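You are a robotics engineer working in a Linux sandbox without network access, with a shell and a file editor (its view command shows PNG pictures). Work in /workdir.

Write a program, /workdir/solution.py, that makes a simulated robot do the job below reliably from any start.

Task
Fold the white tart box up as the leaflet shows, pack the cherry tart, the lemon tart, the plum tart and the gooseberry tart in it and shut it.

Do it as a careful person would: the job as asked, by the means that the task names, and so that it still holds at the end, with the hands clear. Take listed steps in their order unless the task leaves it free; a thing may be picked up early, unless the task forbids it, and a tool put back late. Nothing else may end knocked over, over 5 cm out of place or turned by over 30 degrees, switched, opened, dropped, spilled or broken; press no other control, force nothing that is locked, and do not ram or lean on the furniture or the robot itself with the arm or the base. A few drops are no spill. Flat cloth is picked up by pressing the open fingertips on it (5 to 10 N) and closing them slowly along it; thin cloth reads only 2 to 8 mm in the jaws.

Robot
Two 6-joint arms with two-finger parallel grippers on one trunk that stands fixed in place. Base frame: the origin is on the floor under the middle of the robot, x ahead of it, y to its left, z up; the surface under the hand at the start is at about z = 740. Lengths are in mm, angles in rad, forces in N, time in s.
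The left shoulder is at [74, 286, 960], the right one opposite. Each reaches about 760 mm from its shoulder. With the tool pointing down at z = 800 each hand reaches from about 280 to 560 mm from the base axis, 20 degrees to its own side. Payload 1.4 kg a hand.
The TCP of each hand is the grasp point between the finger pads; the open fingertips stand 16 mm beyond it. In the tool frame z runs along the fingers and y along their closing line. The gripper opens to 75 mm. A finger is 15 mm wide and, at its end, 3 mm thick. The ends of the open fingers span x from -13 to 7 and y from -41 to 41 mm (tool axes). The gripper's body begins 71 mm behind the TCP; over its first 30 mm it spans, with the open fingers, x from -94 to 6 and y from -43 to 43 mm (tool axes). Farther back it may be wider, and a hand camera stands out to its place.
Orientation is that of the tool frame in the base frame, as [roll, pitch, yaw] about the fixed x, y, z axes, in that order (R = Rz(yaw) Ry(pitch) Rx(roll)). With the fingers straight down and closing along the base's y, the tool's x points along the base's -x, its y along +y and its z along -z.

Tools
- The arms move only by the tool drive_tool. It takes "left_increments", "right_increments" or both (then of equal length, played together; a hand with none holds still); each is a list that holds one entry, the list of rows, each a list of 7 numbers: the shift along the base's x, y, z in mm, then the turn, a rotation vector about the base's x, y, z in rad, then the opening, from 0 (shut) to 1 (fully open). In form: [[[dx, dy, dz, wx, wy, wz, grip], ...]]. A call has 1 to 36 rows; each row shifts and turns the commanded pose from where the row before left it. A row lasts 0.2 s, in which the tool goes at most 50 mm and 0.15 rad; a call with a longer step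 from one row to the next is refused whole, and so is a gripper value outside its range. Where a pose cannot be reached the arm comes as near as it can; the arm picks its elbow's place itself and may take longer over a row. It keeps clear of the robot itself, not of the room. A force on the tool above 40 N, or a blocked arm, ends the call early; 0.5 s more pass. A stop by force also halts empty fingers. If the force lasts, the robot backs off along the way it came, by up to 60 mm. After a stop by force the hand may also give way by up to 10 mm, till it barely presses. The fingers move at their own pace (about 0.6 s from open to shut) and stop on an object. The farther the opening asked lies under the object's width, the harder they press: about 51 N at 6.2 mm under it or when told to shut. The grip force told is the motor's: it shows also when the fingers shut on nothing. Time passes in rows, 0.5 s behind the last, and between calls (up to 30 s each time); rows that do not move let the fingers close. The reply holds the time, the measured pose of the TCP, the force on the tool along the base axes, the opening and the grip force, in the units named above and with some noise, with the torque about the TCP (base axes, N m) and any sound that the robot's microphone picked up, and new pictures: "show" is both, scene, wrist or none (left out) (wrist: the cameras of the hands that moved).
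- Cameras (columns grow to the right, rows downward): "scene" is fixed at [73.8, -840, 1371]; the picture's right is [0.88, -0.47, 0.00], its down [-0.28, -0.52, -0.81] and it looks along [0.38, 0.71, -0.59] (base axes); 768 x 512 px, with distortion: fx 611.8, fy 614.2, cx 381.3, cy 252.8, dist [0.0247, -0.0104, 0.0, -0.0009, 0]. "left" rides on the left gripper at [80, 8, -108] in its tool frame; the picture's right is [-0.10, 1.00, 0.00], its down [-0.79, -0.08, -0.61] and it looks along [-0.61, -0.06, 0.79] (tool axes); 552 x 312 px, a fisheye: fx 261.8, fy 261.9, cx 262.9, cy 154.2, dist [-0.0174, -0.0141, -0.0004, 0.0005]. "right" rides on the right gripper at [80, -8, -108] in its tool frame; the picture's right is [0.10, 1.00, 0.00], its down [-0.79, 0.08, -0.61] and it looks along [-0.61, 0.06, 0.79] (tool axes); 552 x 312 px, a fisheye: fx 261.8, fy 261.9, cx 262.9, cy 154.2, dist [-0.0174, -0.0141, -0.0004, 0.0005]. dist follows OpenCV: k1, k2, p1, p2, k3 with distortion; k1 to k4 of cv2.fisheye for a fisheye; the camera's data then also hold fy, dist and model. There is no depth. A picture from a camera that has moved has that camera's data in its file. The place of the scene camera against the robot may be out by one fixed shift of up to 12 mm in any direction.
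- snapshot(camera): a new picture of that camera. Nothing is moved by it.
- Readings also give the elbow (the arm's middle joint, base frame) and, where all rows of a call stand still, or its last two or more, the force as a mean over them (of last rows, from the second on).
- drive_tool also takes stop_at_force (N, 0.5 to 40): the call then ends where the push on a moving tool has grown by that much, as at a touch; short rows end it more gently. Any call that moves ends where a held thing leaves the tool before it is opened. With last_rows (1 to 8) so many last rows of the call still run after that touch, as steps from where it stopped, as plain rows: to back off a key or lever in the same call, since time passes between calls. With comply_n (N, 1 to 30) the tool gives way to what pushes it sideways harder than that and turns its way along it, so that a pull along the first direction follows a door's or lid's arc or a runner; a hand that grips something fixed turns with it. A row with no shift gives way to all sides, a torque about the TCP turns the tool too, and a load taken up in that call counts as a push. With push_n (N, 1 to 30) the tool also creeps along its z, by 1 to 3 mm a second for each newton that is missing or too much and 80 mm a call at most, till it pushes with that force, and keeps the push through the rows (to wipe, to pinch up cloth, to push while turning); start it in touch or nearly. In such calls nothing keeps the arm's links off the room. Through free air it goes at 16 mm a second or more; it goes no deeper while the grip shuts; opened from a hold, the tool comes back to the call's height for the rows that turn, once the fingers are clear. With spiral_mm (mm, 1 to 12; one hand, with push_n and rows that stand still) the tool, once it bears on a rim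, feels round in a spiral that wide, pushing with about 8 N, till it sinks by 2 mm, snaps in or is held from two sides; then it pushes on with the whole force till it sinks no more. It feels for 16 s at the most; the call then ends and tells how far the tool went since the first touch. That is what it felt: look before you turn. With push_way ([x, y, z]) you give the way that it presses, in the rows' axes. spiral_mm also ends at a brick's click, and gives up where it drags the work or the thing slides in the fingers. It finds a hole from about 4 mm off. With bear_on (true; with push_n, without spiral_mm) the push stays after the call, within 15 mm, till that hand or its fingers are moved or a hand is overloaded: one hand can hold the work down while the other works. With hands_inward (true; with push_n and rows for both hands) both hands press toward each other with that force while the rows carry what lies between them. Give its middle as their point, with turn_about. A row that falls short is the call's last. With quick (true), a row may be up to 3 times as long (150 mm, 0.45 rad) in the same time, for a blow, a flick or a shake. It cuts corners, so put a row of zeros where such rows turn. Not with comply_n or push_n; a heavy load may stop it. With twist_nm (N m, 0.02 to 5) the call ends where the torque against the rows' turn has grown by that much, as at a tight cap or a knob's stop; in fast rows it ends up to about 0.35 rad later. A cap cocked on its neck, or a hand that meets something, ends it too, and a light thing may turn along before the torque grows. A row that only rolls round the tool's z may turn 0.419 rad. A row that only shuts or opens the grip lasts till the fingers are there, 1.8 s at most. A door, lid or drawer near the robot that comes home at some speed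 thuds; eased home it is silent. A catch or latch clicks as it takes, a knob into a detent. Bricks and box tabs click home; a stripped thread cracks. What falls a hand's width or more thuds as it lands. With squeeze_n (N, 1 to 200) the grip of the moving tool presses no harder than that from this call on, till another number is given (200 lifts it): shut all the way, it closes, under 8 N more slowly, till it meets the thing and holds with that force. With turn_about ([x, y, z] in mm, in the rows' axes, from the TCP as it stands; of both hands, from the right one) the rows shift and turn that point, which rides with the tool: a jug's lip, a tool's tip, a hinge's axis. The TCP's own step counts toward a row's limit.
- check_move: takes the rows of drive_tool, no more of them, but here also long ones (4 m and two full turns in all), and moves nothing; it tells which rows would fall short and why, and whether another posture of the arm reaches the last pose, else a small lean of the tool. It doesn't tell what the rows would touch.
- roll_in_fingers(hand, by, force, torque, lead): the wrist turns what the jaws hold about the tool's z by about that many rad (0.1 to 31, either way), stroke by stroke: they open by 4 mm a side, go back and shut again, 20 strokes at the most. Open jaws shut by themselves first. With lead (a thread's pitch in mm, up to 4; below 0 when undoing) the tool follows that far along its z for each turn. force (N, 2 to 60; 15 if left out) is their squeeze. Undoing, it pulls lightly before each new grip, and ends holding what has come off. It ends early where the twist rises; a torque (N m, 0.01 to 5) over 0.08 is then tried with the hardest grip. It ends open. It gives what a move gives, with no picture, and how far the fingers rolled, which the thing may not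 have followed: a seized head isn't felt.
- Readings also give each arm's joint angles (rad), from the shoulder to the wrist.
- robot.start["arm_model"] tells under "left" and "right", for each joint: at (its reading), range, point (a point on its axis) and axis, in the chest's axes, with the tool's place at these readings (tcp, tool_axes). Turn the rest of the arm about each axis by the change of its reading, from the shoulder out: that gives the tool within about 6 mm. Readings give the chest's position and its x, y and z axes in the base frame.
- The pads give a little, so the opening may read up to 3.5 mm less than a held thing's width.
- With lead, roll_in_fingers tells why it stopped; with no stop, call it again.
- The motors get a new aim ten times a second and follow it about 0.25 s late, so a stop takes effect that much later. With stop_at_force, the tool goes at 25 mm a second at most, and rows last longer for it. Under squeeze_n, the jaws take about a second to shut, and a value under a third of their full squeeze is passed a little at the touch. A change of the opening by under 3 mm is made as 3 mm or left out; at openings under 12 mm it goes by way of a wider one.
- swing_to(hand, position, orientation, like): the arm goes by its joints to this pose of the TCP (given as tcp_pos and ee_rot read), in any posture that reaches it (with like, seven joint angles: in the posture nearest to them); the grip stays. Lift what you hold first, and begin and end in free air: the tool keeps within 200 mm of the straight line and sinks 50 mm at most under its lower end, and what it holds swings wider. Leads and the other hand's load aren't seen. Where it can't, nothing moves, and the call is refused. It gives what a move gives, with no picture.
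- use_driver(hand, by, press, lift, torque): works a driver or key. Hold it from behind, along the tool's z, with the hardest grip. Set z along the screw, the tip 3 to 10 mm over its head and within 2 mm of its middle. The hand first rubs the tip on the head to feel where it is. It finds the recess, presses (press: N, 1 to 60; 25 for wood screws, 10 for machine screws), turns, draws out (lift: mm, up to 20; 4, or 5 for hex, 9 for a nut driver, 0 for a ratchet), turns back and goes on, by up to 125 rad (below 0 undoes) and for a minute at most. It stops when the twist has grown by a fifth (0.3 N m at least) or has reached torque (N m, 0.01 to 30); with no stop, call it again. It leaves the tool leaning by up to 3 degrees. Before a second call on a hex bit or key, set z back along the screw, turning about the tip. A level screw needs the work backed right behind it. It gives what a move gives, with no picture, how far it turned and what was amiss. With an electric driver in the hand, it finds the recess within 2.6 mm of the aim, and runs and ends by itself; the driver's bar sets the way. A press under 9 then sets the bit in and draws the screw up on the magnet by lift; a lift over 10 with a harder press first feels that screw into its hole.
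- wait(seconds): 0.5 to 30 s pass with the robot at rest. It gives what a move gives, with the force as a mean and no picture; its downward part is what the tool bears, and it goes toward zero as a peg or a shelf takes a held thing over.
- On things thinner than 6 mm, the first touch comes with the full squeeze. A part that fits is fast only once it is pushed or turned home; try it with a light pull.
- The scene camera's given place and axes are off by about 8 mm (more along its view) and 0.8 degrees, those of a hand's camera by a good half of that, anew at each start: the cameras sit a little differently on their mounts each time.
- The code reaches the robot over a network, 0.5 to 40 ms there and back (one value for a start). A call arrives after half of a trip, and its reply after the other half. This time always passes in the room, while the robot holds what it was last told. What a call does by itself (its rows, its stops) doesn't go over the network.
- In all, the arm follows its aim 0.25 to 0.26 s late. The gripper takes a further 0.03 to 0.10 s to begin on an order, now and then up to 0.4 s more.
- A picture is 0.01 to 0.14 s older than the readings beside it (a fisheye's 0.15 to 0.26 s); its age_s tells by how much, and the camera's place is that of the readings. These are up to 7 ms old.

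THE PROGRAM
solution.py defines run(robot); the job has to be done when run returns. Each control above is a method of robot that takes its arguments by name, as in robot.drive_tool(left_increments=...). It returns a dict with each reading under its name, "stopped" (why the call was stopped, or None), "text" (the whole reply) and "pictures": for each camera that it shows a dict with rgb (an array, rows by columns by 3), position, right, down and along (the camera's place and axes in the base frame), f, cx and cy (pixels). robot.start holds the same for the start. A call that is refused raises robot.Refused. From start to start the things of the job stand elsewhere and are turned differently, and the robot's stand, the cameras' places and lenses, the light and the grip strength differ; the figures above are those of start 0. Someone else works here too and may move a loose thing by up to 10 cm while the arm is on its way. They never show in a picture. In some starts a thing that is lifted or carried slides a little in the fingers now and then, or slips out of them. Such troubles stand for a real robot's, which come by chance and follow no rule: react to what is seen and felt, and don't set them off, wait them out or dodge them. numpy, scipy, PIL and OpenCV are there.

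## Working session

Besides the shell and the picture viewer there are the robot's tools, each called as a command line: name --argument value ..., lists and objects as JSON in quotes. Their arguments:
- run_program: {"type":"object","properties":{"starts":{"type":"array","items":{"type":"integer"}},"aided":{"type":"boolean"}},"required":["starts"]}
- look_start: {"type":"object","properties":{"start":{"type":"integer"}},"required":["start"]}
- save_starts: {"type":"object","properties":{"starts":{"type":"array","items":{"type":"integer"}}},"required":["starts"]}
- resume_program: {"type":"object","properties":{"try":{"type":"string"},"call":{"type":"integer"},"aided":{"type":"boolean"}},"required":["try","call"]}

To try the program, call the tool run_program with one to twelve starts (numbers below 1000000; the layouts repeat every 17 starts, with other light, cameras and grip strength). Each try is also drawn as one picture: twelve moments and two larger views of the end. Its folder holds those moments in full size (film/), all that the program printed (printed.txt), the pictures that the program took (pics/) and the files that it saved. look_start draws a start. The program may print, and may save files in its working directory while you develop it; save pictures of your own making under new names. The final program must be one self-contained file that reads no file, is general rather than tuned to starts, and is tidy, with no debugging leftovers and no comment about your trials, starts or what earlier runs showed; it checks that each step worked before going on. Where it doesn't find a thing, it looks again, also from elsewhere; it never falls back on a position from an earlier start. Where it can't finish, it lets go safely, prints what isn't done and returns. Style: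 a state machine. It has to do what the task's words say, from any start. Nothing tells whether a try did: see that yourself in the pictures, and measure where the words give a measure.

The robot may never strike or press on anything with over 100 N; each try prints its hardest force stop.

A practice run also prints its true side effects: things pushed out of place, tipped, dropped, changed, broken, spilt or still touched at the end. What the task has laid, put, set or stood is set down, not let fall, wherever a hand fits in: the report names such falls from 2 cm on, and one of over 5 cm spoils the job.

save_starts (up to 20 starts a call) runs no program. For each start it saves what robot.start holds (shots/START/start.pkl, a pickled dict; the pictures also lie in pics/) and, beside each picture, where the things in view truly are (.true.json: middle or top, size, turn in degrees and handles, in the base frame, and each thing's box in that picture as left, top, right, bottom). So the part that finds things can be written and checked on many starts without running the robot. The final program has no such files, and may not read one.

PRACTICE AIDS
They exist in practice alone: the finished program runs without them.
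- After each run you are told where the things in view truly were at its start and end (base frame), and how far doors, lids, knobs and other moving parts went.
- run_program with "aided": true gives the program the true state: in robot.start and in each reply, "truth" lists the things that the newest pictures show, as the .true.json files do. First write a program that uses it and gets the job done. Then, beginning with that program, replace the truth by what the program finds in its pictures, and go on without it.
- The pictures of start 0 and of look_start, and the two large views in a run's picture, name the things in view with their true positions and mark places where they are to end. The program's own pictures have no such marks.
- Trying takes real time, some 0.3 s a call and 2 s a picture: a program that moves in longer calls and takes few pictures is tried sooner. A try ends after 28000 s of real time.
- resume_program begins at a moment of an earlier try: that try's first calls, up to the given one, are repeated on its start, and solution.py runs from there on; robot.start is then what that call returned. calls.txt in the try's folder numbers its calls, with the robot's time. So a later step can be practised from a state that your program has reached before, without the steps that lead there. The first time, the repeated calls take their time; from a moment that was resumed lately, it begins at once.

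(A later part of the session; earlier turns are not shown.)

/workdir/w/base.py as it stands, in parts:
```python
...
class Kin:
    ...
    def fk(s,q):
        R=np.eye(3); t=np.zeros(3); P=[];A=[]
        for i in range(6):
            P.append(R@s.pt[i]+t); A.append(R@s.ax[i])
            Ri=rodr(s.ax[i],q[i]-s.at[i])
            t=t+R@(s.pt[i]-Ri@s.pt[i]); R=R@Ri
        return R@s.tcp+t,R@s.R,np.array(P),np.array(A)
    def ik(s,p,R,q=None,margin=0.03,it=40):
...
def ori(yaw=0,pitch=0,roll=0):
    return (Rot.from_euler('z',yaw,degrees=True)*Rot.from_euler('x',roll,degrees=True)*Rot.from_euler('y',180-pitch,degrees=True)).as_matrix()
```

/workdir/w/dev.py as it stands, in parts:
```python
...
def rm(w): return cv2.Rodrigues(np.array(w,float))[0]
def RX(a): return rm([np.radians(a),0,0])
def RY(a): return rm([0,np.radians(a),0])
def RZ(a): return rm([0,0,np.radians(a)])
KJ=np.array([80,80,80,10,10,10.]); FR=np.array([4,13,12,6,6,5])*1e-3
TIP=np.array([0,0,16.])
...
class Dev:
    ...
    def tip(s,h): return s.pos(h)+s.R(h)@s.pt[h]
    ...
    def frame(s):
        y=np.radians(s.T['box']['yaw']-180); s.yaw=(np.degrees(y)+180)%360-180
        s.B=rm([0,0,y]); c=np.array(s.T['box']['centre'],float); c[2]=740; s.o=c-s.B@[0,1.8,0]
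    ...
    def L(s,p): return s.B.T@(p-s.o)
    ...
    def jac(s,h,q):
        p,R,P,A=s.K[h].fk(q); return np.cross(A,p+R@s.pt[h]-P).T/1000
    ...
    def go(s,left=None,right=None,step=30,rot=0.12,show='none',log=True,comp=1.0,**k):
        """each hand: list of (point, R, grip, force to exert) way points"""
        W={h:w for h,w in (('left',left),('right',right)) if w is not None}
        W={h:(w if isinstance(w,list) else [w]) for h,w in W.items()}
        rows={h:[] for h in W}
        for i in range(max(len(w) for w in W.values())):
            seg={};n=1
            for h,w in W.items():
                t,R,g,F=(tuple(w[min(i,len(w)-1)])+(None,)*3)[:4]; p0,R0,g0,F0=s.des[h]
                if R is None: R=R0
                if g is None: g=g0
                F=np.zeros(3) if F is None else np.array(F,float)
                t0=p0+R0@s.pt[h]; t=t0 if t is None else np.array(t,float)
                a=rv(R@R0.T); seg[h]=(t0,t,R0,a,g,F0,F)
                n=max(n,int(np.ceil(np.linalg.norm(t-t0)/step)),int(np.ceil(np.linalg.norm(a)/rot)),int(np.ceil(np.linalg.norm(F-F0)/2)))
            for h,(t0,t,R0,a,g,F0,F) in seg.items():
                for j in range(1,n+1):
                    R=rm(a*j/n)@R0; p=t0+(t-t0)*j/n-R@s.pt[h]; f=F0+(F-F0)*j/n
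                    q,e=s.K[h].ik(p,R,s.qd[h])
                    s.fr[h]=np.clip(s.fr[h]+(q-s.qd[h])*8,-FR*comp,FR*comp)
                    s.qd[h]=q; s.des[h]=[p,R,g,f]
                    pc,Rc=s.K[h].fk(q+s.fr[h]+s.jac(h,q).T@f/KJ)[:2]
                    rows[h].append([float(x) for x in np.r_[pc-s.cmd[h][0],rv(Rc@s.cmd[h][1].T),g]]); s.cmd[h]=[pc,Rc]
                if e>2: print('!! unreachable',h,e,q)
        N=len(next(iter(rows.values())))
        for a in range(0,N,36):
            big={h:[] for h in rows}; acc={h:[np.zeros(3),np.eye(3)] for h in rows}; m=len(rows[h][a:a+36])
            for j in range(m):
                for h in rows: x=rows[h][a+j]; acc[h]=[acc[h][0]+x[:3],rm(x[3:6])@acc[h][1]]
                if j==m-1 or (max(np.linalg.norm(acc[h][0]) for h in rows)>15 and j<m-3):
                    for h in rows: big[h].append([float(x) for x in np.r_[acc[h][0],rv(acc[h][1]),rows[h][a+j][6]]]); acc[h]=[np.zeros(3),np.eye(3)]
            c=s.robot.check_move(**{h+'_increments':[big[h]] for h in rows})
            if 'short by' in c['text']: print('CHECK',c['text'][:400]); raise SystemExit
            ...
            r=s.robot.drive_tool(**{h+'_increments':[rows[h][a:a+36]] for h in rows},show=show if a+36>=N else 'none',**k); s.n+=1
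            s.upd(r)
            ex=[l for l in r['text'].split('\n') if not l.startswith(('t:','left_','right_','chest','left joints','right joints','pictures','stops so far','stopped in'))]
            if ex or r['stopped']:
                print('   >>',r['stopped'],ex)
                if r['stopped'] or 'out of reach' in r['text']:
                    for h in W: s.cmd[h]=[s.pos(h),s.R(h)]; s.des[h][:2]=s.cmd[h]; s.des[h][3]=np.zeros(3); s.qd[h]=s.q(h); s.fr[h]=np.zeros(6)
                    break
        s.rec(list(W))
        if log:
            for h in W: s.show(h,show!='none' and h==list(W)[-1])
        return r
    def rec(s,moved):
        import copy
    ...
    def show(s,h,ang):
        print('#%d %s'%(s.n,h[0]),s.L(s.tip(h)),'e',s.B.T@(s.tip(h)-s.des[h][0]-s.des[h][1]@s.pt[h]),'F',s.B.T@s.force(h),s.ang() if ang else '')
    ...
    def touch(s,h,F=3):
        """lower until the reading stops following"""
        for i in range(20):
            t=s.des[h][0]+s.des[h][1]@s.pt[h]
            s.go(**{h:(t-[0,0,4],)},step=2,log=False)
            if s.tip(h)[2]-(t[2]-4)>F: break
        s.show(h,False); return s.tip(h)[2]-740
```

```bash
cd /workdir; cat > w/geo.py <<'E'
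import sys; sys.path.insert(0,'/workdir/w')
from dev import *
ST=pickle.load(open('/workdir/shots/10/start.pkl','rb')); KK={h:Kin(ST,h) for h in H}
SP=np.array([(0,-3,0,10,7,1),(0,-3,0,10,7,-1),(0,-5,8,-20,10,1),(0,-5,-8,-20,10,-1),(0,-5,18,-46,12,1),(0,-5,-18,-46,12,-1),
(0,-87,-25,-65,10,-1),(0,-87,27,-62,8,1),(0,8,-32,-71,9,-1),(0,8,32,-71,9,1),(0,-68,48,-92,5,0),(0,-37,-51,-100,5,0),(0,-37,51,-100,5,0),(0,-97,24,-93,6,0),(0,-84,-42,-94,8,0),(0,-44,0,-90,25,0),
(0,-43,0,-158,33,0),(0,89,0,-121,12,0),(0,29,2,-135,7,0),(1,-84.7,14.5,-6.5,6.7,0),(1,-72.8,12.4,-43.4,25.1,0),(2,-1,0,-2,52,0),(2,1.6,-71,66,36.5,0),(3,-8,-12,-46,31,0),(3,-9,19,-167,23,0)],float)
def spheres(h,q,g):
    p,R,P,A=KK[h].fk(q)
    def mk(x,z): z=z/np.linalg.norm(z); x=x-z*(x@z); x/=np.linalg.norm(x); return np.array([x,np.cross(z,x),z]).T
    F=[(p,R),(P[5],mk(A[4],A[5])),(P[3],mk(A[3],A[4])),(P[3],mk(A[3],P[3]-P[2]))]
    c=SP[:,1:4].copy(); c[:,1]+=g*SP[:,5]*37.5
    return np.array([F[int(l)][0]+F[int(l)][1]@x for l,x in zip(SP[:,0],c)])
def gap(a,b): return (np.linalg.norm(a[:,None]-b[None],axis=2)-SP[:,4,None]-SP[:,4]).min()
def plate(a,x=150,z=860,zl=840):
    return (np.hypot(np.maximum(a[:,0]-x,0),np.maximum(np.maximum(a[:,2]-z,zl-a[:,2]),0))-SP[:,4]).min()
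def solve(h,p,R,q=None):
    if q is None: q=np.array(ST[h+'_joint angles'])[Kin.J]
    q,e=KK[h].ik(p,R,q,margin=0.05); return q,e
if __name__=='__main__':
    D=[d for d in pickle.load(open('/workdir/w/coll.pkl','rb')) if d['kind']=='body' and d['A'][4]<1]
    S=[spheres(d['h'],solve(d['h'],*d['A'][:2])[0],d['g']) for d in D]; y=np.array([d['w'] is not None for d in D])
    for x,z,zl in ((150,860,840),(150,860,700),(165,870,840),(165,870,700),(165,890,700),(180,880,700),(180,880,840)):
        v=np.array([plate(s,x,z,zl) for s in S]); print(x,z,zl,np.percentile(v[y],[2,10,50,90,98]),np.percentile(v[~y],[0,2,10]))
    print(KK['left'].lim,KK['left'].at)
E
python3 w/geo.py
```

```text
150 860 840 [-4.5  1.9 11.6 69.8 91. ] [-22.9  -2.2   6.6]
150 860 700 [-4.5  1.7 11.5 69.8 91. ] [-22.9  -2.3   6.6]
165 870 840 [-19.   -9.7  -2.8  52.3  75.7] [-25.1 -14.7  -5.4]
165 870 700 [-19.   -9.7  -2.9  52.3  75.7] [-25.1 -16.2  -5.6]
165 890 700 [-25.1 -14.1  -9.   39.4  62.9] [-25.1 -22.  -10.8]
180 880 700 [-25.1 -12.4 -10.   35.8  60.5] [-25.1 -25.1 -10.5]
180 880 840 [-25.1 -12.4 -10.   35.8  60.5] [-25.1 -25.1 -10.4]
[[-2.6  3. ]
 [-1.5  2.1]
 [ 0.   3.1]
 [-1.5  1.5]
 [ 0.   3.1]
 [-2.1  2.1]] [0.8 0.3 1.6 1.2 1.6 0.8]
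```

```bash
cd /workdir; cat > w/feas.py <<'E'
from geo import *
def feas(seq,cx,cy,yaw):
    B=RZ(yaw); o=np.array([cx,cy,740.]); worst=[0,99,99]; Q={h:None for h in H}
    for pair in seq:
        S={}
        for h,(pt,t,R,g) in pair.items():
            R=B@R; q,e=solve(h,o+B@np.array(t,float)-R@np.array(pt,float),R,Q[h]); Q[h]=q; S[h]=spheres(h,q,g)
            worst[0]=max(worst[0],e); worst[2]=min(worst[2],plate(S[h]))
        if len(S)==2: worst[1]=min(worst[1],gap(*S.values()))
    return worst
def fmap(name,seq,xs=range(320,541,20),ys=(-50,0,50,100,150,200),yaws=(-20,0,20)):
    print(name,'x:',list(xs))
    for y in ys:
        print('%4d '%y+'  |  '.join(''.join('r' if w[0]>1 else 'a' if w[1]<5 else 'p' if w[2]<15 else '.' for w in (feas(seq,x,y,a) for x in xs)) for a in yaws))
def sweep(h,sg,hinge,L,v,hold,pitch=35,under=8,hp=40):
    o='left' if h=='right' else 'right'; s=1 if h=='right' else -1
    R=RY(sg*under)@ori(90*s,pitch); pt=[0,37.5*np.sign(sg*R[0,1]),16]
    Hd=([0,0,16],hold,ori(-90*s,hp),0)
    return [{h:(pt,[sg*(hinge+r*np.cos(np.radians(a))),v,r*np.sin(np.radians(a))+2],R,1),o:Hd} for a,r in ((0,L+10),(45,L),(90,L-10),(170,L-10))]
if __name__=='__main__':
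  for h,s in (('left',1),('right',-1)):
    for sg in (-1,1):
        fmap('side %s %d'%(h,sg),sweep(h,sg,81.5,51.5,40*s,[-sg*10,-30*s,3]))
  for h,s in (('left',1),('right',-1)):
    for sg in (-1,1):
        fmap('wing %s %d'%(h,sg),sweep(h,sg,77,44,-225+35*s,[-sg*10,-225-35*s,3]))
E
cd w; time python3 feas.py
```

```text
side left -1 x: [320, 340, 360, 380, 400, 420, 440, 460, 480, 500, 520, 540]
 -50 pp..........  |  pp..........  |  pp.........r
   0 pp..........  |  pp..........  |  pp........rr
  50 pp..........  |  pp..........  |  pp.......rrr
 100 pp..........  |  pp.........r  |  pp......rrrr
 150 pp..........  |  rpp.......rr  |  rrp....rrrrr
 200 rrrrrrrrrrrr  |  pppp....rrrr  |  rrrp.rrrrrrr
side left 1 x: [320, 340, 360, 380, 400, 420, 440, 460, 480, 500, 520, 540]
 -50 ..rrrrrrrrrr  |  ......rrrrrr  |  .........rrr
   0 ...rrrrrrrrr  |  .......rrrrr  |  ..........rr
  50 ....rrrrrrrr  |  .......rrrrr  |  ..........rr
 100 ....rrrrrrrr  |  .......rrrrr  |  .........rrr
 150 .....rrrrrrr  |  .......rrrrr  |  ........rrrr
 200 .....rrrrrrr  |  .......rrrrr  |  ......rrrrrr
side right -1 x: [320, 340, 360, 380, 400, 420, 440, 460, 480, 500, 520, 540]
 -50 pp.......rrr  |  pp..........  |  pp..........
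   0 pp........rr  |  pp..........  |  pp..........
  50 pp.........r  |  pp..........  |  pp..........
 100 pp.........r  |  pp..........  |  pp.........r
 150 pp.........r  |  pp..........  |  pp.......rrr
 200 rrrrrrrrrrrr  |  pp........rr  |  pp.....rrrrr
side right 1 x: [320, 340, 360, 380, 400, 420, 440, 460, 480, 500, 520, 540]
 -50 ..........rr  |  .......rrrrr  |  ....rrrrrrrr
   0 ..........rr  |  .......rrrrr  |  ...rrrrrrrrr
  50 .........rrr  |  ......rrrrrr  |  ..rrrrrrrrrr
 100 .........rrr  |  .....rrrrrrr  |  .rrrrrrrrrrr
 150 .......rrrrr  |  ...rrrrrrrrr  |  rrrrrrrrrrrr
 200 rrrrrrrrrrrr  |  .rrrrrrrrrrr  |  rrrrrrrrrrrr
wing left -1 x: [320, 340, 360, 380, 400, 420, 440, 460, 480, 500, 520, 540]
 -50 ppppp...rrrr  |  pp....rrrrrr  |  rrrrrrrrrrrr
   0 ppppp......r  |  pp.......rrr  |  rrrrrrrrrrrr
  50 ppppp.......  |  pp.........r  |  .......rrrrr
 100 ppppp.......  |  pp..........  |  .......rrrrr
 150 ppppp.......  |  pp..........  |  .......rrrrr
 200 ppppp.......  |  pp..........  |  ......rrrrrr
wing left 1 x: [320, 340, 360, 380, 400, 420, 440, 460, 480, 500, 520, 540]
 -50 rrrrrrrrrrrr  |  rrrrrrrrrrrr  |  rrrrrrrrrrrr
   0 rrrrrrrrrrrr  |  rrrrrrrrrrrr  |  rrrrrrrrrrrr
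  50 r..rrrrrrrrr  |  ...rrrrrrrrr  |  ...rrrrrrrrr
 100 r....rrrrrrr  |  ....rrrrrrrr  |  .....rrrrrrr
 150 p.....rrrrrr  |  ......rrrrrr  |  ......rrrrrr
 200 p......rrrrr  |  .......rrrrr  |  ......rrrrrr
wing right -1 x: [320, 340, 360, 380, 400, 420, 440, 460, 480, 500, 520, 540]
 -50 rrrrrprrrrrr  |  rrrr.rrrrrrr  |  rrrrrrrrrrrr
   0 rrrrrr..rrrr  |  pp.....rrrrr  |  rrrrrrrrrrrr
  50 rrrrrp....rr  |  pp.......rrr  |  ........rrrr
 100 rrrppp......  |  pp.........r  |  ..........rr
 150 pppppp......  |  pp..........  |  ..........rr
 200 pppppp......  |  pp..........  |  .........rrr
wing right 1 x: [320, 340, 360, 380, 400, 420, 440, 460, 480, 500, 520, 540]
 -50 p......rrrrr  |  ......rrrrrr  |  rrrrrrrrrrrr
   0 p.........rr  |  ........rrrr  |  .rrrrrrrrrrr
  50 p...........  |  ........rrrr  |  .rrrrrrrrrrr
 100 p...........  |  ........rrrr  |  .rrrrrrrrrrr
 150 p...........  |  ........rrrr  |  .rrrrrrrrrrr
 200 p...........  |  .......rrrrr  |  rrrrrrrrrrrr
real	0m29.622s
user	0m28.992s
sys	0m0.071s
```

```bash
cd /workdir; cat > w/ops.py <<'E'
from dev import *
UP=np.array([0,0,1.])
def other(h): return 'left' if h=='right' else 'right'
def hold(d,h,p,R,F=20,g=0):
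    d.pt[h]=TIP.copy(); p=np.array(p,float)
    d.go(**{h:[(d.W(*(p+[0,0,70])),d.B@R,g),(d.W(*(p+[0,0,10])),None,g)]},log=False)
    d.touch(h,2); t=d.tip(h)
    d.go(**{h:(t,None,g,[0,0,-F])}); return t
def unhold(d,h,up=70):
    t=d.tip(h); d.go(**{h:[(t,),(t+[0,0,up],)]},log=False)
def fold(d,h,c,o,L,R,ht,N=9,g=1,name=None,end=178,FH=20,A1=36):
    W=lambda p:d.W(*p); B=d.B; c=np.array(c,float); o=np.array(o,float); k=other(h)
    d.pt[h]=np.array([0,37.5*g*np.sign(o@R[:,1]),16]); R=B@R
    e=lambda a:o*np.cos(np.radians(a))+UP*np.sin(np.radians(a)); n=lambda a:e(a+90)
    d.go(**{h:[(W(c+o*(L+10)+UP*70),R,g),(W(c+o*(L+10)+UP*8),R,g)]},log=False)
    z=d.touch(h,2)
    def both(wp,**kw):
        hw=[(ht,None,None,np.array([-w[3][0],-w[3][1],-FH]) if len(w)>3 else [0,0,-FH]) for w in wp]
        return d.go(**{k:hw,h:wp},log=False,**kw)
    p=c+o*L+UP*z
    both([(W(p),R,g,[0,0,-2]),(W(p),R,g,B@(-N*o-2.5*UP))],step=4); d.show(h,False)
    c1=c+o*((d.L(d.tip(h))-p)@o)
    both([(W(c1+UP*z+L*e(a)),R,g,B@(-N*e(a)+min(3,a/4)*n(a))) for a in range(12,A1+1,12)],step=11,show='scene'); d.show(h,True)
    t=d.tip(h)
    both([(t,R,g),(W(c1+o*(L+10)+UP*(z+25)),R,g),(W(c1+o*(L+10)+UP*(z+2)),R,g)],show='scene',step=15); d.show(h,True)
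    def pose(a,F=1): 
        p=c1+UP*(z+1.5)+min(L-3,(L-12)/max(0.1,np.sin(np.radians(min(a,90))))) *e(a)-1.5*n(a)
        return p
    r=L-14
    wp=[(W(c1+UP*(z+3)+o*(L-3)),R,g,B@(-2*o))]
    for a in range(40,end,15):
        p=c1+UP*(z+1.5)+r*e(a)-1.5*n(a)
        if a<90: p=c1+UP*(z+1.5+r*np.sin(np.radians(a)))+o*(L*np.cos(np.radians(a))+1.5)
        wp.append((W(p),R,g,B@(4*n(a))))
    wp.append((W(c1+UP*(z+6)-r*o),R,g,[0,0,-8]))
    both(wp,step=14,show='scene'); d.show(h,True)
    both([w[:3] for w in wp[::-1] if d.L(w[0])@o<c1@o+10]+[(W(c1+o*12+UP*(z+45)),R,g),(W(c1+o*12+UP*(z+80)),R,g)],step=20,show='scene'); d.show(h,True)
E
cat > solution.py <<'E'
import sys; sys.path.insert(0,'/workdir/w')
from ops import *
def run(robot):
    d=Dev(robot); d.frame(); W=d.W; B=d.B
    d.go(left=(W(0,120,130),B@ori(-90,30),1),right=(W(0,-100,130),B@ori(80,35),0))
    for sg,h,s in ((-1,'left',1),(1,'left',1)):
        t=hold(d,other(h),[-sg*10,-30*s,0],ori(80*s,40))
        fold(d,h,[sg*81.5,40*s,0],[sg,0,0],51.5,RY(sg*8)@ori(-90*s+sg*8,35),t)
        unhold(d,other(h))
    d.go(left=(W(0,120,130),),show='both')
E
```

```text
(no output)
```

run_program --starts '[14]' --aided true

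```text
start 14: the program ran to its end; ended at 67 s after 50 calls; force stops 0; side effects: none; picture: runs/024_start14/film.png
truly, at the start (base frame, mm): white tart box middle [415.0, 49.0, 741.0], turned 170.0 degrees; cherry tart middle [439.0, 442.0, 750.0], turned 147.0 degrees; white tart box inside top [414.0, 47.0, 743.0], turned 170.0 degrees; lemon tart middle [543.0, 374.0, 750.0], turned -117.0 degrees; plum tart middle [332.0, -359.0, 750.0], turned -134.0 degrees; gooseberry tart middle [640.0, -308.0, 750.0], turned 64.0 degrees; white tart box right front ear middle [330.0, 179.0, 741.0], turned to -0.0 degrees (shut 90.0, open 0.0); white tart box wall top middle [440.0, 187.0, 741.0], turned to -0.0 degrees (shut 90.0, open 0.0); white tart box front wall middle [435.0, 159.0, 741.0], turned to -0.0 degrees (shut 90.0, open 0.0); white tart box inner wall middle [445.0, 215.0, 741.0], turned to -0.0 degrees (shut 90.0, open 0.0); white tart box right lid wing middle [279.0, -153.0, 741.0], turned to 0.0 degrees (shut 90.0, open 0.0); white tart box right side middle [309.0, 68.0, 741.0], turned to -0.0 degrees (shut 90.0, open 0.0); white tart box right back ear middle [289.0, -42.0, 741.0], turned to 0.0 degrees (shut 90.0, open 0.0); white tart box lid middle [375.0, -167.0, 741.0], turned to 0.0 degrees (shut 90.0, open 0.0); white tart box back wall middle [394.0, -62.0, 741.0], turned to -0.0 degrees (shut 90.0, open 0.0); white tart box lid flap middle [356.0, -268.0, 741.0], turned to 0.0 degrees (shut 90.0, open 0.0)
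truly, at the end (base frame, mm): white tart box middle [420.0, 53.0, 742.0], turned 169.0 degrees; cherry tart middle [439.0, 442.0, 750.0], turned 147.0 degrees; white tart box inside top [420.0, 51.0, 743.0], turned 169.0 degrees; plum tart middle [332.0, -359.0, 750.0], turned -134.0 degrees; gooseberry tart middle [640.0, -308.0, 750.0], turned 64.0 degrees; white tart box back wall middle [399.0, -57.0, 742.0], turned to 0.0 degrees (shut 90.0, open 0.0); white tart box right back ear middle [294.0, -36.0, 742.0], turned to 0.0 degrees (shut 90.0, open 0.0); white tart box right side middle [315.0, 74.0, 742.0], turned to 0.0 degrees (shut 90.0, open 0.0); white tart box front wall middle [442.0, 163.0, 742.0], turned to 0.0 degrees (shut 90.0, open 0.0); white tart box wall top middle [448.0, 192.0, 742.0], turned to -0.0 degrees (shut 90.0, open 0.0); white tart box right front ear middle [337.0, 184.0, 742.0], turned to 0.0 degrees (shut 90.0, open 0.0); white tart box left back ear middle [504.0, -77.0, 742.0], turned to 0.0 degrees (shut 90.0, open 0.0); white tart box inner wall middle [453.0, 220.0, 742.0], turned to -0.0 degrees (shut 90.0, open 0.0); white tart box left side middle [526.0, 32.0, 742.0], turned to 0.0 degrees (shut 90.0, open 0.0); white tart box lid middle [378.0, -162.0, 742.0], turned to -0.0 degrees (shut 90.0, open 0.0); white tart box right lid wing middle [283.0, -147.0, 742.0], turned to 0.0 degrees (shut 90.0, open 0.0)
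truly, parts that move: white tart box right front ear turns from 90 (shut) to 0 (open) degrees: -0 at the start, -0 to -0 on the way, 0 at the end; white tart box wall top turns from 90 (shut) to 0 (open) degrees: -0 at the start, -0 to -0 on the way, -0 at the end; white tart box front wall turns from 90 (shut) to 0 (open) degrees: -0 at the start, -0 to -0 on the way, 0 at the end; white tart box inner wall turns from 90 (shut) to 0 (open) degrees: -0 at the start, -0 to -0 on the way, -0 at the end; white tart box right lid wing turns from 90 (shut) to 0 (open) degrees: 0 at the start, 0 to 0 on the way, 0 at the end; white tart box right side turns from 90 (shut) to 0 (open) degrees: -0 at the start, -0 to -0 on the way, 0 at the end; white tart box right back ear turns from 90 (shut) to 0 (open) degrees: 0 at the start, 0 to 0 on the way, 0 at the end; white tart box lid turns from 90 (shut) to 0 (open) degrees: 0 at the start, 0 to 0 on the way, -0 at the end
#2 l [  0.2 120.6 129.4] e [ 0.2  0.6 -0.6] F [-0.1  0.2 -0.1] 
#2 r [  -1.3 -103.   126.7] e [-1.3 -3.  -3.3] F [-0.2 -0.6 -0.1] 
#6 r [  8.6 -29.7  11. ] e [-1.4  0.3  5. ] F [-0.8 -1.7  2.7] 
   >> stopped in row 10 (right hand): the arm was blocked (hand on something outside); the commanded pose is now the measured one []
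#8 r [ 10.7 -27.4  12.6] e [-0. -0. -0.] F [ 0.1  0.4 -0.6] 
#14 l [-148.6   40.2    3. ] e [-5.6  0.2  3. ] F [-0.7  0.7  0.1] 
   >> stopped in row 15 (right hand): the arm was blocked (hand on something outside); the commanded pose is now the measured one []
#16 l [-134.5   43.8    3.7] e [-0.  0. -0.] F [0.1 0.  0.1] 
   >> stopped in row 14 (right hand): the arm was blocked (hand on something outside); the commanded pose is now the measured one []
#18 l [-36.3  36.3  56.2] e [ 0. -0. -0.] F [-0.   0.1  0.1] [417, 50, 741] y169 t0 
   >> stopped in row 20 (right hand): the arm was blocked (hand on something outside); the commanded pose is now the measured one []
#20 l [-149.2   41.8    4.2] e [ 0. -0. -0.] F [0.  0.1 0.3] [417, 51, 741] y169 t0 
   >> stopped in row 25 (right hand): the arm was blocked (hand on something outside); the commanded pose is now the measured one []
#22 l [-42.5  43.6   6.1] e [-0.  0. -0.] F [0.1 0.  0. ] [417, 51, 741] y169 t0 
   >> stopped in row 20 (right hand): the arm was blocked (hand on something outside); the commanded pose is now the measured one []
#24 l [-94.4  41.5  80.9] e [ 0. -0. -0.] F [0.  0.2 0.5] [418, 51, 741] y169 t0 
#30 r [-14.  -33.4  10.2] e [-4.  -3.4  4.2] F [-1.7 -3.8  4.6] 
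#32 r [-18.7 -38.8   4.2] e [-4.7 -5.3 -6. ] F [-0.2 -0.3 19.6] 
#36 l [141.6  39.8   8.1] e [-1.4 -0.2  4.1] F [-0.5  0.2  0.8] 
#38 l [100.   38.    7.3] e [-33.   -2.   -0.8] F [5.3 0.4 4.6] 
#40 l [-0.5 46.6  9.3] e [-90.7   6.6 -29.1] F [ 0.3 -0.4 -0.6] [420, 53, 741] y169 t0 
#42 l [104.6  40.9   8.2] e [-5.3  0.9 -1.9] F [-0.4  0.2  0.5] [420, 53, 741] y169 t0 
#44 l [-13.2  48.3   5.7] e [-24.2   8.3  -8.4] F [-2.1  1.4  9.2] [420, 53, 741] y169 t0 
#46 l [60.3 40.8 86.4] e [-0.2  0.8 -1.7] F [ 0.4 -0.3 -1.8] [420, 53, 741] y169 t0 
#50 l [ -1.4 118.9 128.1] e [-1.4 -1.1 -1.9] F [ 0.4 -0.8 -2.9] [420, 53, 742] y169 t0
```

```bash
cd /workdir; python3 - <<'E'
import sys; sys.path.insert(0,'w')
from geo import *
for run,h,ns in (('024_start14','right',(32,38,40,44)),('021_start14','left',(30,)),('024_start14','left',(38,40,44))):
  for l in pickle.load(open(f'runs/{run}/log.pkl','rb')):
    if l['n'] in ns:
        r=l['r']; p=np.array(r[h+'_tcp_pos']); R=Rot.from_euler('xyz',r[h+'_ee_rot']).as_matrix()
        q=np.array(r[h+'_joint angles'])[Kin.J]; qc,_=KK[h].ik(*l['cmd'][h],q,margin=0)
        print(run,h,l['n'],l['cmd'][h][0]-p,round(np.linalg.norm(l['cmd'][h][0]-p)),round(np.linalg.norm(rv(l['cmd'][h][1]@R.T)),2),(qc-q)*100,r[h+'_force'])
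B=RZ(-10);o=np.array([415,47,740])
for u in (10,-14):
    R=B@ori(80,40); p=o+B@[u,-30,10]-R@TIP; q,e=solve('right',p,R); p_,R_,P,A=KK['right'].fk(q); J=np.cross(A,p_+R@TIP-P).T/1000
    dq=J.T@[0,0,-20]/KJ; pc,Rc=KK['right'].fk(q+dq)[:2]; print(pc-p,np.linalg.norm(rv(Rc@R.T)),dq*100)
E
```

```text
024_start14 right 32 [-73.8 -71.6 -63.2] 121 0.38 [ 0.3  9.   8.2 19.8  7.5 -0.1] [-0.4, 0.5, 22.5]
024_start14 right 38 [-14.1 -70.4 -52. ] 89 0.29 [-3.3  7.7  4.8  8.1 19.7 -3.8] [-5.9, 1.6, 19.3]
024_start14 right 40 [-14.4 -69.9 -51.9] 88 0.29 [-3.3  7.7  4.8  8.1 19.4 -3.8] [-5.8, 1.8, 19.4]
024_start14 right 44 [-73.8 -71.8 -63.1] 121 0.38 [-0.3  9.   7.9 20.1  6.4 -0.4] [0.1, -0.2, 20.3]
021_start14 left 30 [-51.6  76.9 -81.4] 123 0.37 [-0.1 11.6  6.8 16.1  7.6  2.3] [-2.2, 0.5, 17.0]
024_start14 left 38 [-47.8  11.  -16.9] 52 0.22 [ 1.5  4.4  2.4 13.3  0.5  3.4] [3.7, 0.1, 6.9]
024_start14 left 40 [-1.6  0.2  6.4] 7 0.01 [ 0.3 -1.5  0.1  1.5  0.7  0.9] [1.6, 0.4, -0.1]
024_start14 left 44 [ -6.7   7.6 -22.7] 25 0.04 [ 0.3  4.5  2.6 -4.9  3.4 -0. ] [-1.5, 2.0, 12.8]
[-80.8 -73.5 -75.3] 0.41454380714768524 [ 0.  11.4  7.1 22.2  7.7  0. ]
[-78.2 -76.3 -72. ] 0.41413820913767724 [ 0.  11.   7.  22.8  7.2  0. ]
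```

```bash
cd /workdir/w; cat > f2.py <<'E'
from feas import *
def sw(h,sg,hinge,L,v,hold,pitch,under,hp,g,hy=85):
    o='left' if h=='right' else 'right'; s=1 if h=='right' else -1
    R=RY(sg*under)@ori(90*s,pitch); pt=[7,g*37.5*np.sign(sg*R[0,1]),16]
    Hd=([0,0,16],hold,ori(-hy*s,hp),0)
    return [{h:(pt,[sg*(hinge+r*np.cos(np.radians(a))),v,r*np.sin(np.radians(a))],R,g),o:Hd} for a,r in ((0,L+10),(45,L),(90,L-10),(170,L-14))]
for h,s in (('left',1),('right',-1)):
  for sg in (-1,1):
    for dv in (0,15,30):
        print(h,sg,dv,[np.round(feas(sw(h,sg,81.5,51.5,s*dv/2,[-sg*50,-s*dv/2,8],p,12,hp,0.5),415,50,0)[:2]).tolist() for p,hp in ((20,20),(30,20),(30,30),(38,30),(38,38))])
E
python3 f2.py
```

```text
left -1 0 [[0.0, -18.0], [0.0, -5.0], [0.0, 3.0], [0.0, -2.0], [0.0, 6.0]]
left -1 15 [[0.0, -15.0], [0.0, 1.0], [0.0, -5.0], [0.0, 2.0], [0.0, -5.0]]
left -1 30 [[0.0, -8.0], [0.0, -0.0], [0.0, -2.0], [0.0, -3.0], [0.0, 2.0]]
left 1 0 [[31.0, -12.0], [269.0, 13.0], [269.0, 31.0], [271.0, 47.0], [271.0, 62.0]]
left 1 15 [[28.0, -22.0], [267.0, 24.0], [267.0, 43.0], [5.0, 9.0], [5.0, 1.0]]
left 1 30 [[270.0, 14.0], [274.0, 36.0], [274.0, 55.0], [3.0, 1.0], [3.0, 4.0]]
right -1 0 [[0.0, -4.0], [0.0, -3.0], [0.0, -1.0], [0.0, -2.0], [0.0, 7.0]]
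right -1 15 [[0.0, -11.0], [0.0, -1.0], [0.0, -5.0], [0.0, 3.0], [0.0, 4.0]]
right -1 30 [[0.0, -11.0], [0.0, -2.0], [0.0, -1.0], [0.0, 7.0], [0.0, 1.0]]
right 1 0 [[84.0, -7.0], [264.0, 8.0], [264.0, 11.0], [36.0, 0.0], [36.0, 0.0]]
right 1 15 [[261.0, -3.0], [261.0, 10.0], [261.0, 17.0], [297.0, 46.0], [297.0, 54.0]]
right 1 30 [[258.0, 2.0], [258.0, 10.0], [258.0, 19.0], [41.0, -4.0], [41.0, 10.0]]
```

```bash
cd /workdir; cat > w/ops.py <<'E'
from dev import *
UP=np.array([0,0,1.])
def other(h): return 'left' if h=='right' else 'right'
def hold(d,h,p,R,F=15,g=0):
    d.pt[h]=np.array([7,0,16.]); p=np.array(p,float)
    d.go(**{h:[(d.W(*(p+[0,0,70])),d.B@R,g),(d.W(*(p+[0,0,12])),None,g)]},log=False)
    t=d.W(*(p+[0,0,3])); d.go(**{h:[(t,None,g,[0,0,-2]),(t,None,g,[0,0,-F])]},step=5); return t
def unhold(d,h,up=70):
    t=d.tip(h); d.go(**{h:[(t,),(t+[0,0,up],)]},log=False)
def fold(d,h,c,c2,o,L,R,ht,N=10,end=178,FH=15,A1=36,g2=0.4):
    W=lambda p:d.W(*p); B=d.B; c=np.array(c,float); c2=np.array(c2,float); o=np.array(o,float); k=other(h); sy=np.sign(o@R[:,1]); g=1
    d.pt[h]=np.array([7*np.sign(-R[2,0]) if abs(R[2,0])>0.05 else 0,37.5*g*sy,16]); R=B@R
    e=lambda a:o*np.cos(np.radians(a))+UP*np.sin(np.radians(a)); n=lambda a:e(a+90)
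    d.go(**{h:[(W(c+o*(L+10)+UP*70),R,g),(W(c+o*(L+10)+UP*8),R,g)]},log=False)
    def both(wp,**kw):
        hw=[(ht,None,None,np.array([-0.6*w[3][0],-0.6*w[3][1],-FH]) if len(w)>3 else [0,0,-FH]) for w in wp]
        return d.go(**{k:hw,h:wp},log=False,**kw)
    p=c+o*L
    both([(W(p+o*10),R,g,[0,0,-2.5]),(W(p),R,g,B@(-3*o-2.5*UP)),(W(p),R,g,B@(-N*o-3*UP))],step=4); d.show(h,False)
    m=d.L(d.tip(h)); z=m[2]; off=o*((m-p)@o)+UP*z; c1=c+off
    both([(W(c1+L*e(a)),R,g,B@(-N*e(a)+min(3,a/4)*n(a))) for a in range(12,A1+1,12)],step=11,show='scene'); d.show(h,True)
    t=d.tip(h); c1=c2+off
    both([(t,R,g),(W(c+off+o*(L+10)+UP*25),R,g)],step=15)
    g=g2; d.pt[h][1]=37.5*g*sy
    both([(W(c1+o*(L+10)+UP*70),R,1),(W(c1+o*(L+10)+UP*70),R,g),(W(c1+o*(L+10)+UP*55),R,g),(W(c1+o*(L+10)+UP*4),R,g)] if 0 else [(W(c1+o*(L+10)+UP*4),R,1)],show='scene',step=15); d.show(h,True)
    r=L-13; d.pt[h][1]=37.5*sy
    wp=[(W(c1+UP*4+o*(L+10)),R,1),(W(c1+UP*5+o*(L-3)),R,1,B@(-2*o))]
    for a in range(40,91,15):
        wp.append((W(c1+UP*(1.5+r*np.sin(np.radians(a))*a/90)+o*(L*np.cos(np.radians(a))+1.5)),R,1,B@(4*n(a))))
    both(wp,step=14,show='scene'); d.show(h,True)
    back=[]; d.pt[h][1]=37.5*g*sy; wp=[]
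    for a in range(100,end,15):
        wp.append((W(c1+UP*1.5+r*e(a)-1.5*n(a)),R,g,B@(4*n(a))))
    wp.append((W(c1+UP*5-r*o),R,g,[0,0,-8]))
    both(wp,step=14,show='scene'); d.show(h,True)
    both([w[:3] for w in wp[::-1]]+[(W(c1+o*10+UP*45),R,g),(W(c1+o*10+UP*80),R,g)],step=20,show='scene'); d.show(h,True)
E
cat > solution.py <<'E'
import sys; sys.path.insert(0,'/workdir/w')
from ops import *
def run(robot):
    d=Dev(robot); d.frame(); W=d.W; B=d.B
    d.go(left=(W(0,120,130),B@ori(-90,30),1),right=(W(0,-100,130),B@ori(80,35),0))
    for sg,h,s in ((-1,'left',1),(1,'right',-1)):
        t=hold(d,other(h),[-sg*45,-20*s,0],ori(80*s,32))
        fold(d,h,[sg*81.5,-10*s,0],[sg*81.5,65*s,0],[sg,0,0],51.5,RY(sg*8)@ori(-90*s,32),t)
        unhold(d,other(h))
        d.go(left=(W(0,120,130),),right=(W(0,-100,130),),show='scene'); d.frame()
E
```

```text
(no output)
```

run_program --starts '[14]' --aided true

```text
start 14: the program ran to its end; ended at 11 s after 9 calls; force stops 0; side effects: gk carton is still touched; picture: runs/025_start14/film.png
truly, at the start (base frame, mm): white tart box middle [415.0, 49.0, 741.0], turned 170.0 degrees; cherry tart middle [439.0, 442.0, 750.0], turned 147.0 degrees; white tart box inside top [414.0, 47.0, 743.0], turned 170.0 degrees; lemon tart middle [543.0, 374.0, 750.0], turned -117.0 degrees; plum tart middle [332.0, -359.0, 750.0], turned -134.0 degrees; gooseberry tart middle [640.0, -308.0, 750.0], turned 64.0 degrees; white tart box right front ear middle [330.0, 179.0, 741.0], turned to -0.0 degrees (shut 90.0, open 0.0); white tart box wall top middle [440.0, 187.0, 741.0], turned to -0.0 degrees (shut 90.0, open 0.0); white tart box front wall middle [435.0, 159.0, 741.0], turned to -0.0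 degrees (shut 90.0, open 0.0); white tart box inner wall middle [445.0, 215.0, 741.0], turned to -0.0 degrees (shut 90.0, open 0.0); white tart box right lid wing middle [279.0, -153.0, 741.0], turned to 0.0 degrees (shut 90.0, open 0.0); white tart box right side middle [309.0, 68.0, 741.0], turned to -0.0 degrees (shut 90.0, open 0.0); white tart box right back ear middle [289.0, -42.0, 741.0], turned to 0.0 degrees (shut 90.0, open 0.0); white tart box lid middle [375.0, -167.0, 741.0], turned to 0.0 degrees (shut 90.0, open 0.0); white tart box back wall middle [394.0, -62.0, 741.0], turned to -0.0 degrees (shut 90.0, open 0.0); white tart box lid flap middle [356.0, -268.0, 741.0], turned to 0.0 degrees (shut 90.0, open 0.0)
truly, at the end (base frame, mm): white tart box middle [415.0, 49.0, 741.0], turned 170.0 degrees; cherry tart middle [439.0, 442.0, 750.0], turned 147.0 degrees; white tart box inside top [414.0, 47.0, 743.0], turned 170.0 degrees; lemon tart middle [543.0, 374.0, 750.0], turned -117.0 degrees; plum tart middle [332.0, -359.0, 750.0], turned -134.0 degrees; gooseberry tart middle [640.0, -308.0, 750.0], turned 64.0 degrees; white tart box right side middle [309.0, 68.0, 742.0], turned to 0.0 degrees (shut 90.0, open 0.0); white tart box left side middle [520.0, 29.0, 741.0], turned to 0.0 degrees (shut 90.0, open 0.0); white tart box back wall middle [394.0, -62.0, 741.0], turned to 0.0 degrees (shut 90.0, open 0.0); white tart box left back ear middle [500.0, -81.0, 741.0], turned to 0.0 degrees (shut 90.0, open 0.0); white tart box right back ear middle [289.0, -42.0, 741.0], turned to 0.0 degrees (shut 90.0, open 0.0); white tart box right front ear middle [330.0, 179.0, 742.0], turned to -0.0 degrees (shut 90.0, open 0.0); white tart box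 front wall middle [435.0, 159.0, 742.0], turned to -0.0 degrees (shut 90.0, open 0.0); white tart box left front ear middle [540.0, 140.0, 742.0], turned to -0.0 degrees (shut 90.0, open 0.0); white tart box wall top middle [440.0, 187.0, 742.0], turned to -0.0 degrees (shut 90.0, open 0.0); white tart box lid middle [375.0, -167.0, 742.0], turned to -0.0 degrees (shut 90.0, open 0.0)
truly, parts that move: white tart box right front ear turns from 90 (shut) to 0 (open) degrees: -0 at the start, -0 to -0 on the way, -0 at the end; white tart box wall top turns from 90 (shut) to 0 (open) degrees: -0 at the start, -0 to -0 on the way, -0 at the end; white tart box front wall turns from 90 (shut) to 0 (open) degrees: -0 at the start, -0 to -0 on the way, -0 at the end; white tart box inner wall turns from 90 (shut) to 0 (open) degrees: -0 at the start, -0 to -0 on the way, -0 at the end; white tart box right lid wing turns from 90 (shut) to 0 (open) degrees: 0 at the start, 0 to 0 on the way, 0 at the end; white tart box right side turns from 90 (shut) to 0 (open) degrees: -0 at the start, -0 to -0 on the way, 0 at the end; white tart box right back ear turns from 90 (shut) to 0 (open) degrees: 0 at the start, 0 to 0 on the way, 0 at the end; white tart box lid turns from 90 (shut) to 0 (open) degrees: 0 at the start, 0 to 0 on the way, -0 at the end
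#2 l [ -0.  120.5 130.1] e [-0.   0.5  0.1] F [ 0.2  0.  -0.8] 
#2 r [  -0.7 -102.4  126.9] e [-0.7 -2.4 -3.1] F [-0.5 -1.1  1.3] 
#6 r [ 39.6 -25.9   2.1] e [-5.4 -5.9 -0.9] F [-0.7 -1.4 17.6] 
CHECK left hand would fall short: row 4 (row 4: the arm would meet the other arm; short by 37.0 mm and 0.14 rad; no clear posture reaches the last pose from here; it does with the tool turned by [-0.087, -0.209, 0.122] rad about the base axes)
right hand would fall short: row 4 (row 4: the arm would meet the other arm; short by 12.0 mm and 0.052 rad; another posture of the arm reaches the last pose)
```

```bash
cd /workdir; cat > w/dry.py <<'E'
from geo import *
import copy
class Fake:
    """stands in for the robot: readings equal the wanted poses; reports clearances of the commanded ones"""
    Refused=Exception
    def __init__(s,n=14): s.start=pickle.load(open(f'/workdir/shots/{n}/start.pkl','rb')); s.start['truth']=json.load(open(f'/workdir/shots/{n}/pics/000_scene.true.json'))['things']
class Dry(Dev):
    worst=None; verbose=True
    def __init__(s,robot,state=None):
        Dev.__init__(s,robot,state); s.qc={h:s.K[h].ik(*s.cmd[h],s.qd[h])[0] for h in H}; s.w=[0,99,99,99,9]; s.last=None
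    def pos(s,h): return s.des[h][0].copy() if hasattr(s,'des') else Dev.pos(s,h)
    def R(s,h): return s.des[h][1].copy() if hasattr(s,'des') else Dev.R(s,h)
    def play(s,rows,Q,err,show,k):
        w=[err,99,99,99,9]
        for i in range(len(next(iter(Q.values())))):
            for h in Q: s.qc[h]=Q[h][i][1]; s.qd[h]=Q[h][i][0]
            S={h:spheres(h,s.qc[h],s.des[h][2]) for h in H}; Sd={h:spheres(h,s.qd[h],s.des[h][2]) for h in H}
            w[1]=min(w[1],gap(*S.values())); w[2]=min(w[2],gap(*Sd.values())); w[3]=min(w[3],*[plate(S[h]) for h in Q])
            w[4]=min(w[4],*[np.minimum(s.qc[h]-s.K[h].lim[:,0],s.K[h].lim[:,1]-s.qc[h]).min() for h in Q])
        s.n+=2; s.w=[max(s.w[0],w[0])]+[min(a,b) for a,b in zip(s.w[1:],w[1:])]
        if s.verbose and (w[0]>1 or w[1]<8 or w[2]<8 or w[3]<12 or w[4]<0.02): print('#%d'%s.n,list(Q),'ik %.0f gapc %.0f gapa %.0f plate %.0f lim %.2f'%tuple(w),[s.L(s.tip(h)).round().tolist() for h in H])
        return s.r
    def rec(s,m): pass
    def show(s,h,a): pass
E
python3 - <<'E'
s=open('/workdir/w/dev.py').read()
s=s.replace("rows={h:[] for h in W}\n","rows={h:[] for h in W}; Q={h:[] for h in W}; err=0\n")
s=s.replace("pc,Rc=s.K[h].fk(q+s.fr[h]+s.jac(h,q).T@f/KJ)[:2]","qc=q+s.fr[h]+s.jac(h,q).T@f/KJ; pc,Rc=s.K[h].fk(qc)[:2]; Q[h].append((q,qc)); err=max(err,e)")
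s=s.replace("                if e>2: print('!! unreachable',h,e,q)\n        N=len","""        r=s.play(rows,Q,err,show,k)
        s.rec(list(W))
        if log:
            for h in W: s.show(h,show!='none' and h==list(W)[-1])
        return r
    def play(s,rows,Q,err,show,k):
        W=rows
        if err>2: print('!! unreachable',err)
        N=len""")
s=s.replace("""                    break
        s.rec(list(W))
        if log:
            for h in W: s.show(h,show!='none' and h==list(W)[-1])
        return r""","""                    break
        return r""")
open('/workdir/w/dev.py','w').write(s)
E
cat > w/t1.py <<'E'
from dry import *
from ops import *
Dry.verbose=False
def tr(sg,h,s,hu,dv,hp,wp,hy,c2):
    d=Dry(Fake(14)); d.frame(); W=d.W; B=d.B
    d.go(left=(W(0,120,130),B@ori(-90,30),1),right=(W(0,-100,130),B@ori(80,35),0))
    t=hold(d,other(h),[-sg*hu,-20*s,0],ori(hy*s,hp))
    fold(d,h,[sg*81.5,(dv-20)*s,0],[sg*81.5,c2*s,0],[sg,0,0],51.5,RY(sg*8)@ori(-90*s,wp),t)
    return np.round(d.w,2).tolist()
for sg,h,s in ((-1,'left',1),(1,'right',-1)):
  for a in ((45,10,32,32,80,65),(45,30,32,32,80,65),(45,30,40,32,80,65),(45,30,40,40,80,65),(55,20,40,40,80,75),(55,20,40,40,100,75),(55,20,40,40,60,75),(55,30,45,40,90,75)):
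    print(sg,a,tr(sg,h,s,*a))
E
cd w; time python3 t1.py
```

```text
-1 (45, 10, 32, 32, 80, 65) [0.07, -14.14, 13.31, 53.68, 0.22]
-1 (45, 30, 32, 32, 80, 65) [0.07, -0.51, 13.31, 51.94, 0.22]
-1 (45, 30, 40, 32, 80, 65) [0.07, 19.45, 16.46, 51.94, 0.22]
-1 (45, 30, 40, 40, 80, 65) [0.07, 26.48, 29.67, 50.33, 0.22]
-1 (55, 20, 40, 40, 80, 75) [0.07, 15.96, 40.34, 48.02, 0.22]
-1 (55, 20, 40, 40, 100, 75) [0.07, 15.29, 46.77, 48.02, 0.22]
-1 (55, 20, 40, 40, 60, 75) [0.07, 18.48, 28.91, 48.02, 0.22]
-1 (55, 30, 45, 40, 90, 75) [0.07, 38.55, 50.6, 48.02, 0.22]
1 (45, 10, 32, 32, 80, 65) [328.48, 27.12, -3.41, 99.0, -0.17]
1 (45, 30, 32, 32, 80, 65) [0.06, -5.88, 5.69, 99.0, 0.22]
1 (45, 30, 40, 32, 80, 65) [0.06, 2.35, 18.77, 99.0, 0.22]
1 (45, 30, 40, 40, 80, 65) [0.05, 8.92, 34.44, 99.0, 0.22]
1 (55, 20, 40, 40, 80, 75) [0.05, 13.09, 41.2, 99.0, 0.22]
1 (55, 20, 40, 40, 100, 75) [0.05, 3.84, 20.81, 99.0, 0.22]
1 (55, 20, 40, 40, 60, 75) [0.05, 22.82, 54.47, 95.44, 0.22]
1 (55, 30, 45, 40, 90, 75) [0.05, 18.43, 50.62, 99.0, 0.22]
real	0m4.735s
user	0m4.344s
sys	0m0.158s
```

```bash
cd /workdir; cat > solution.py <<'E'
import sys; sys.path.insert(0,'/workdir/w')
from ops import *
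def run(robot,Dev=Dev):
    d=Dev(robot); d.frame(); W=d.W; B=d.B
    d.go(left=(W(0,120,130),B@ori(-90,30),1),right=(W(0,-100,130),B@ori(80,35),0))
    for sg,h,s,hy in ((1,'right',-1,65),(-1,'left',1,80)):
        t=hold(d,other(h),[-sg*55,-20*s,0],ori(hy*s,40))
        fold(d,h,[sg*81.5,5*s,0],[sg*81.5,72*s,0],[sg,0,0],51.5,RY(sg*8)@ori(-90*s,40),t)
        unhold(d,other(h))
        d.go(left=(W(0,120,130),),right=(W(0,-100,130),),show='scene'); d.frame()
E
cat > w/dr.py <<'E'
from dry import *
sys.path.insert(0,'/workdir'); import solution
solution.run(Fake(int(sys.argv[1]) if len(sys.argv)>1 else 14),Dry); print('dry done')
E
cd w; python3 dr.py
```

```text
dry done
```

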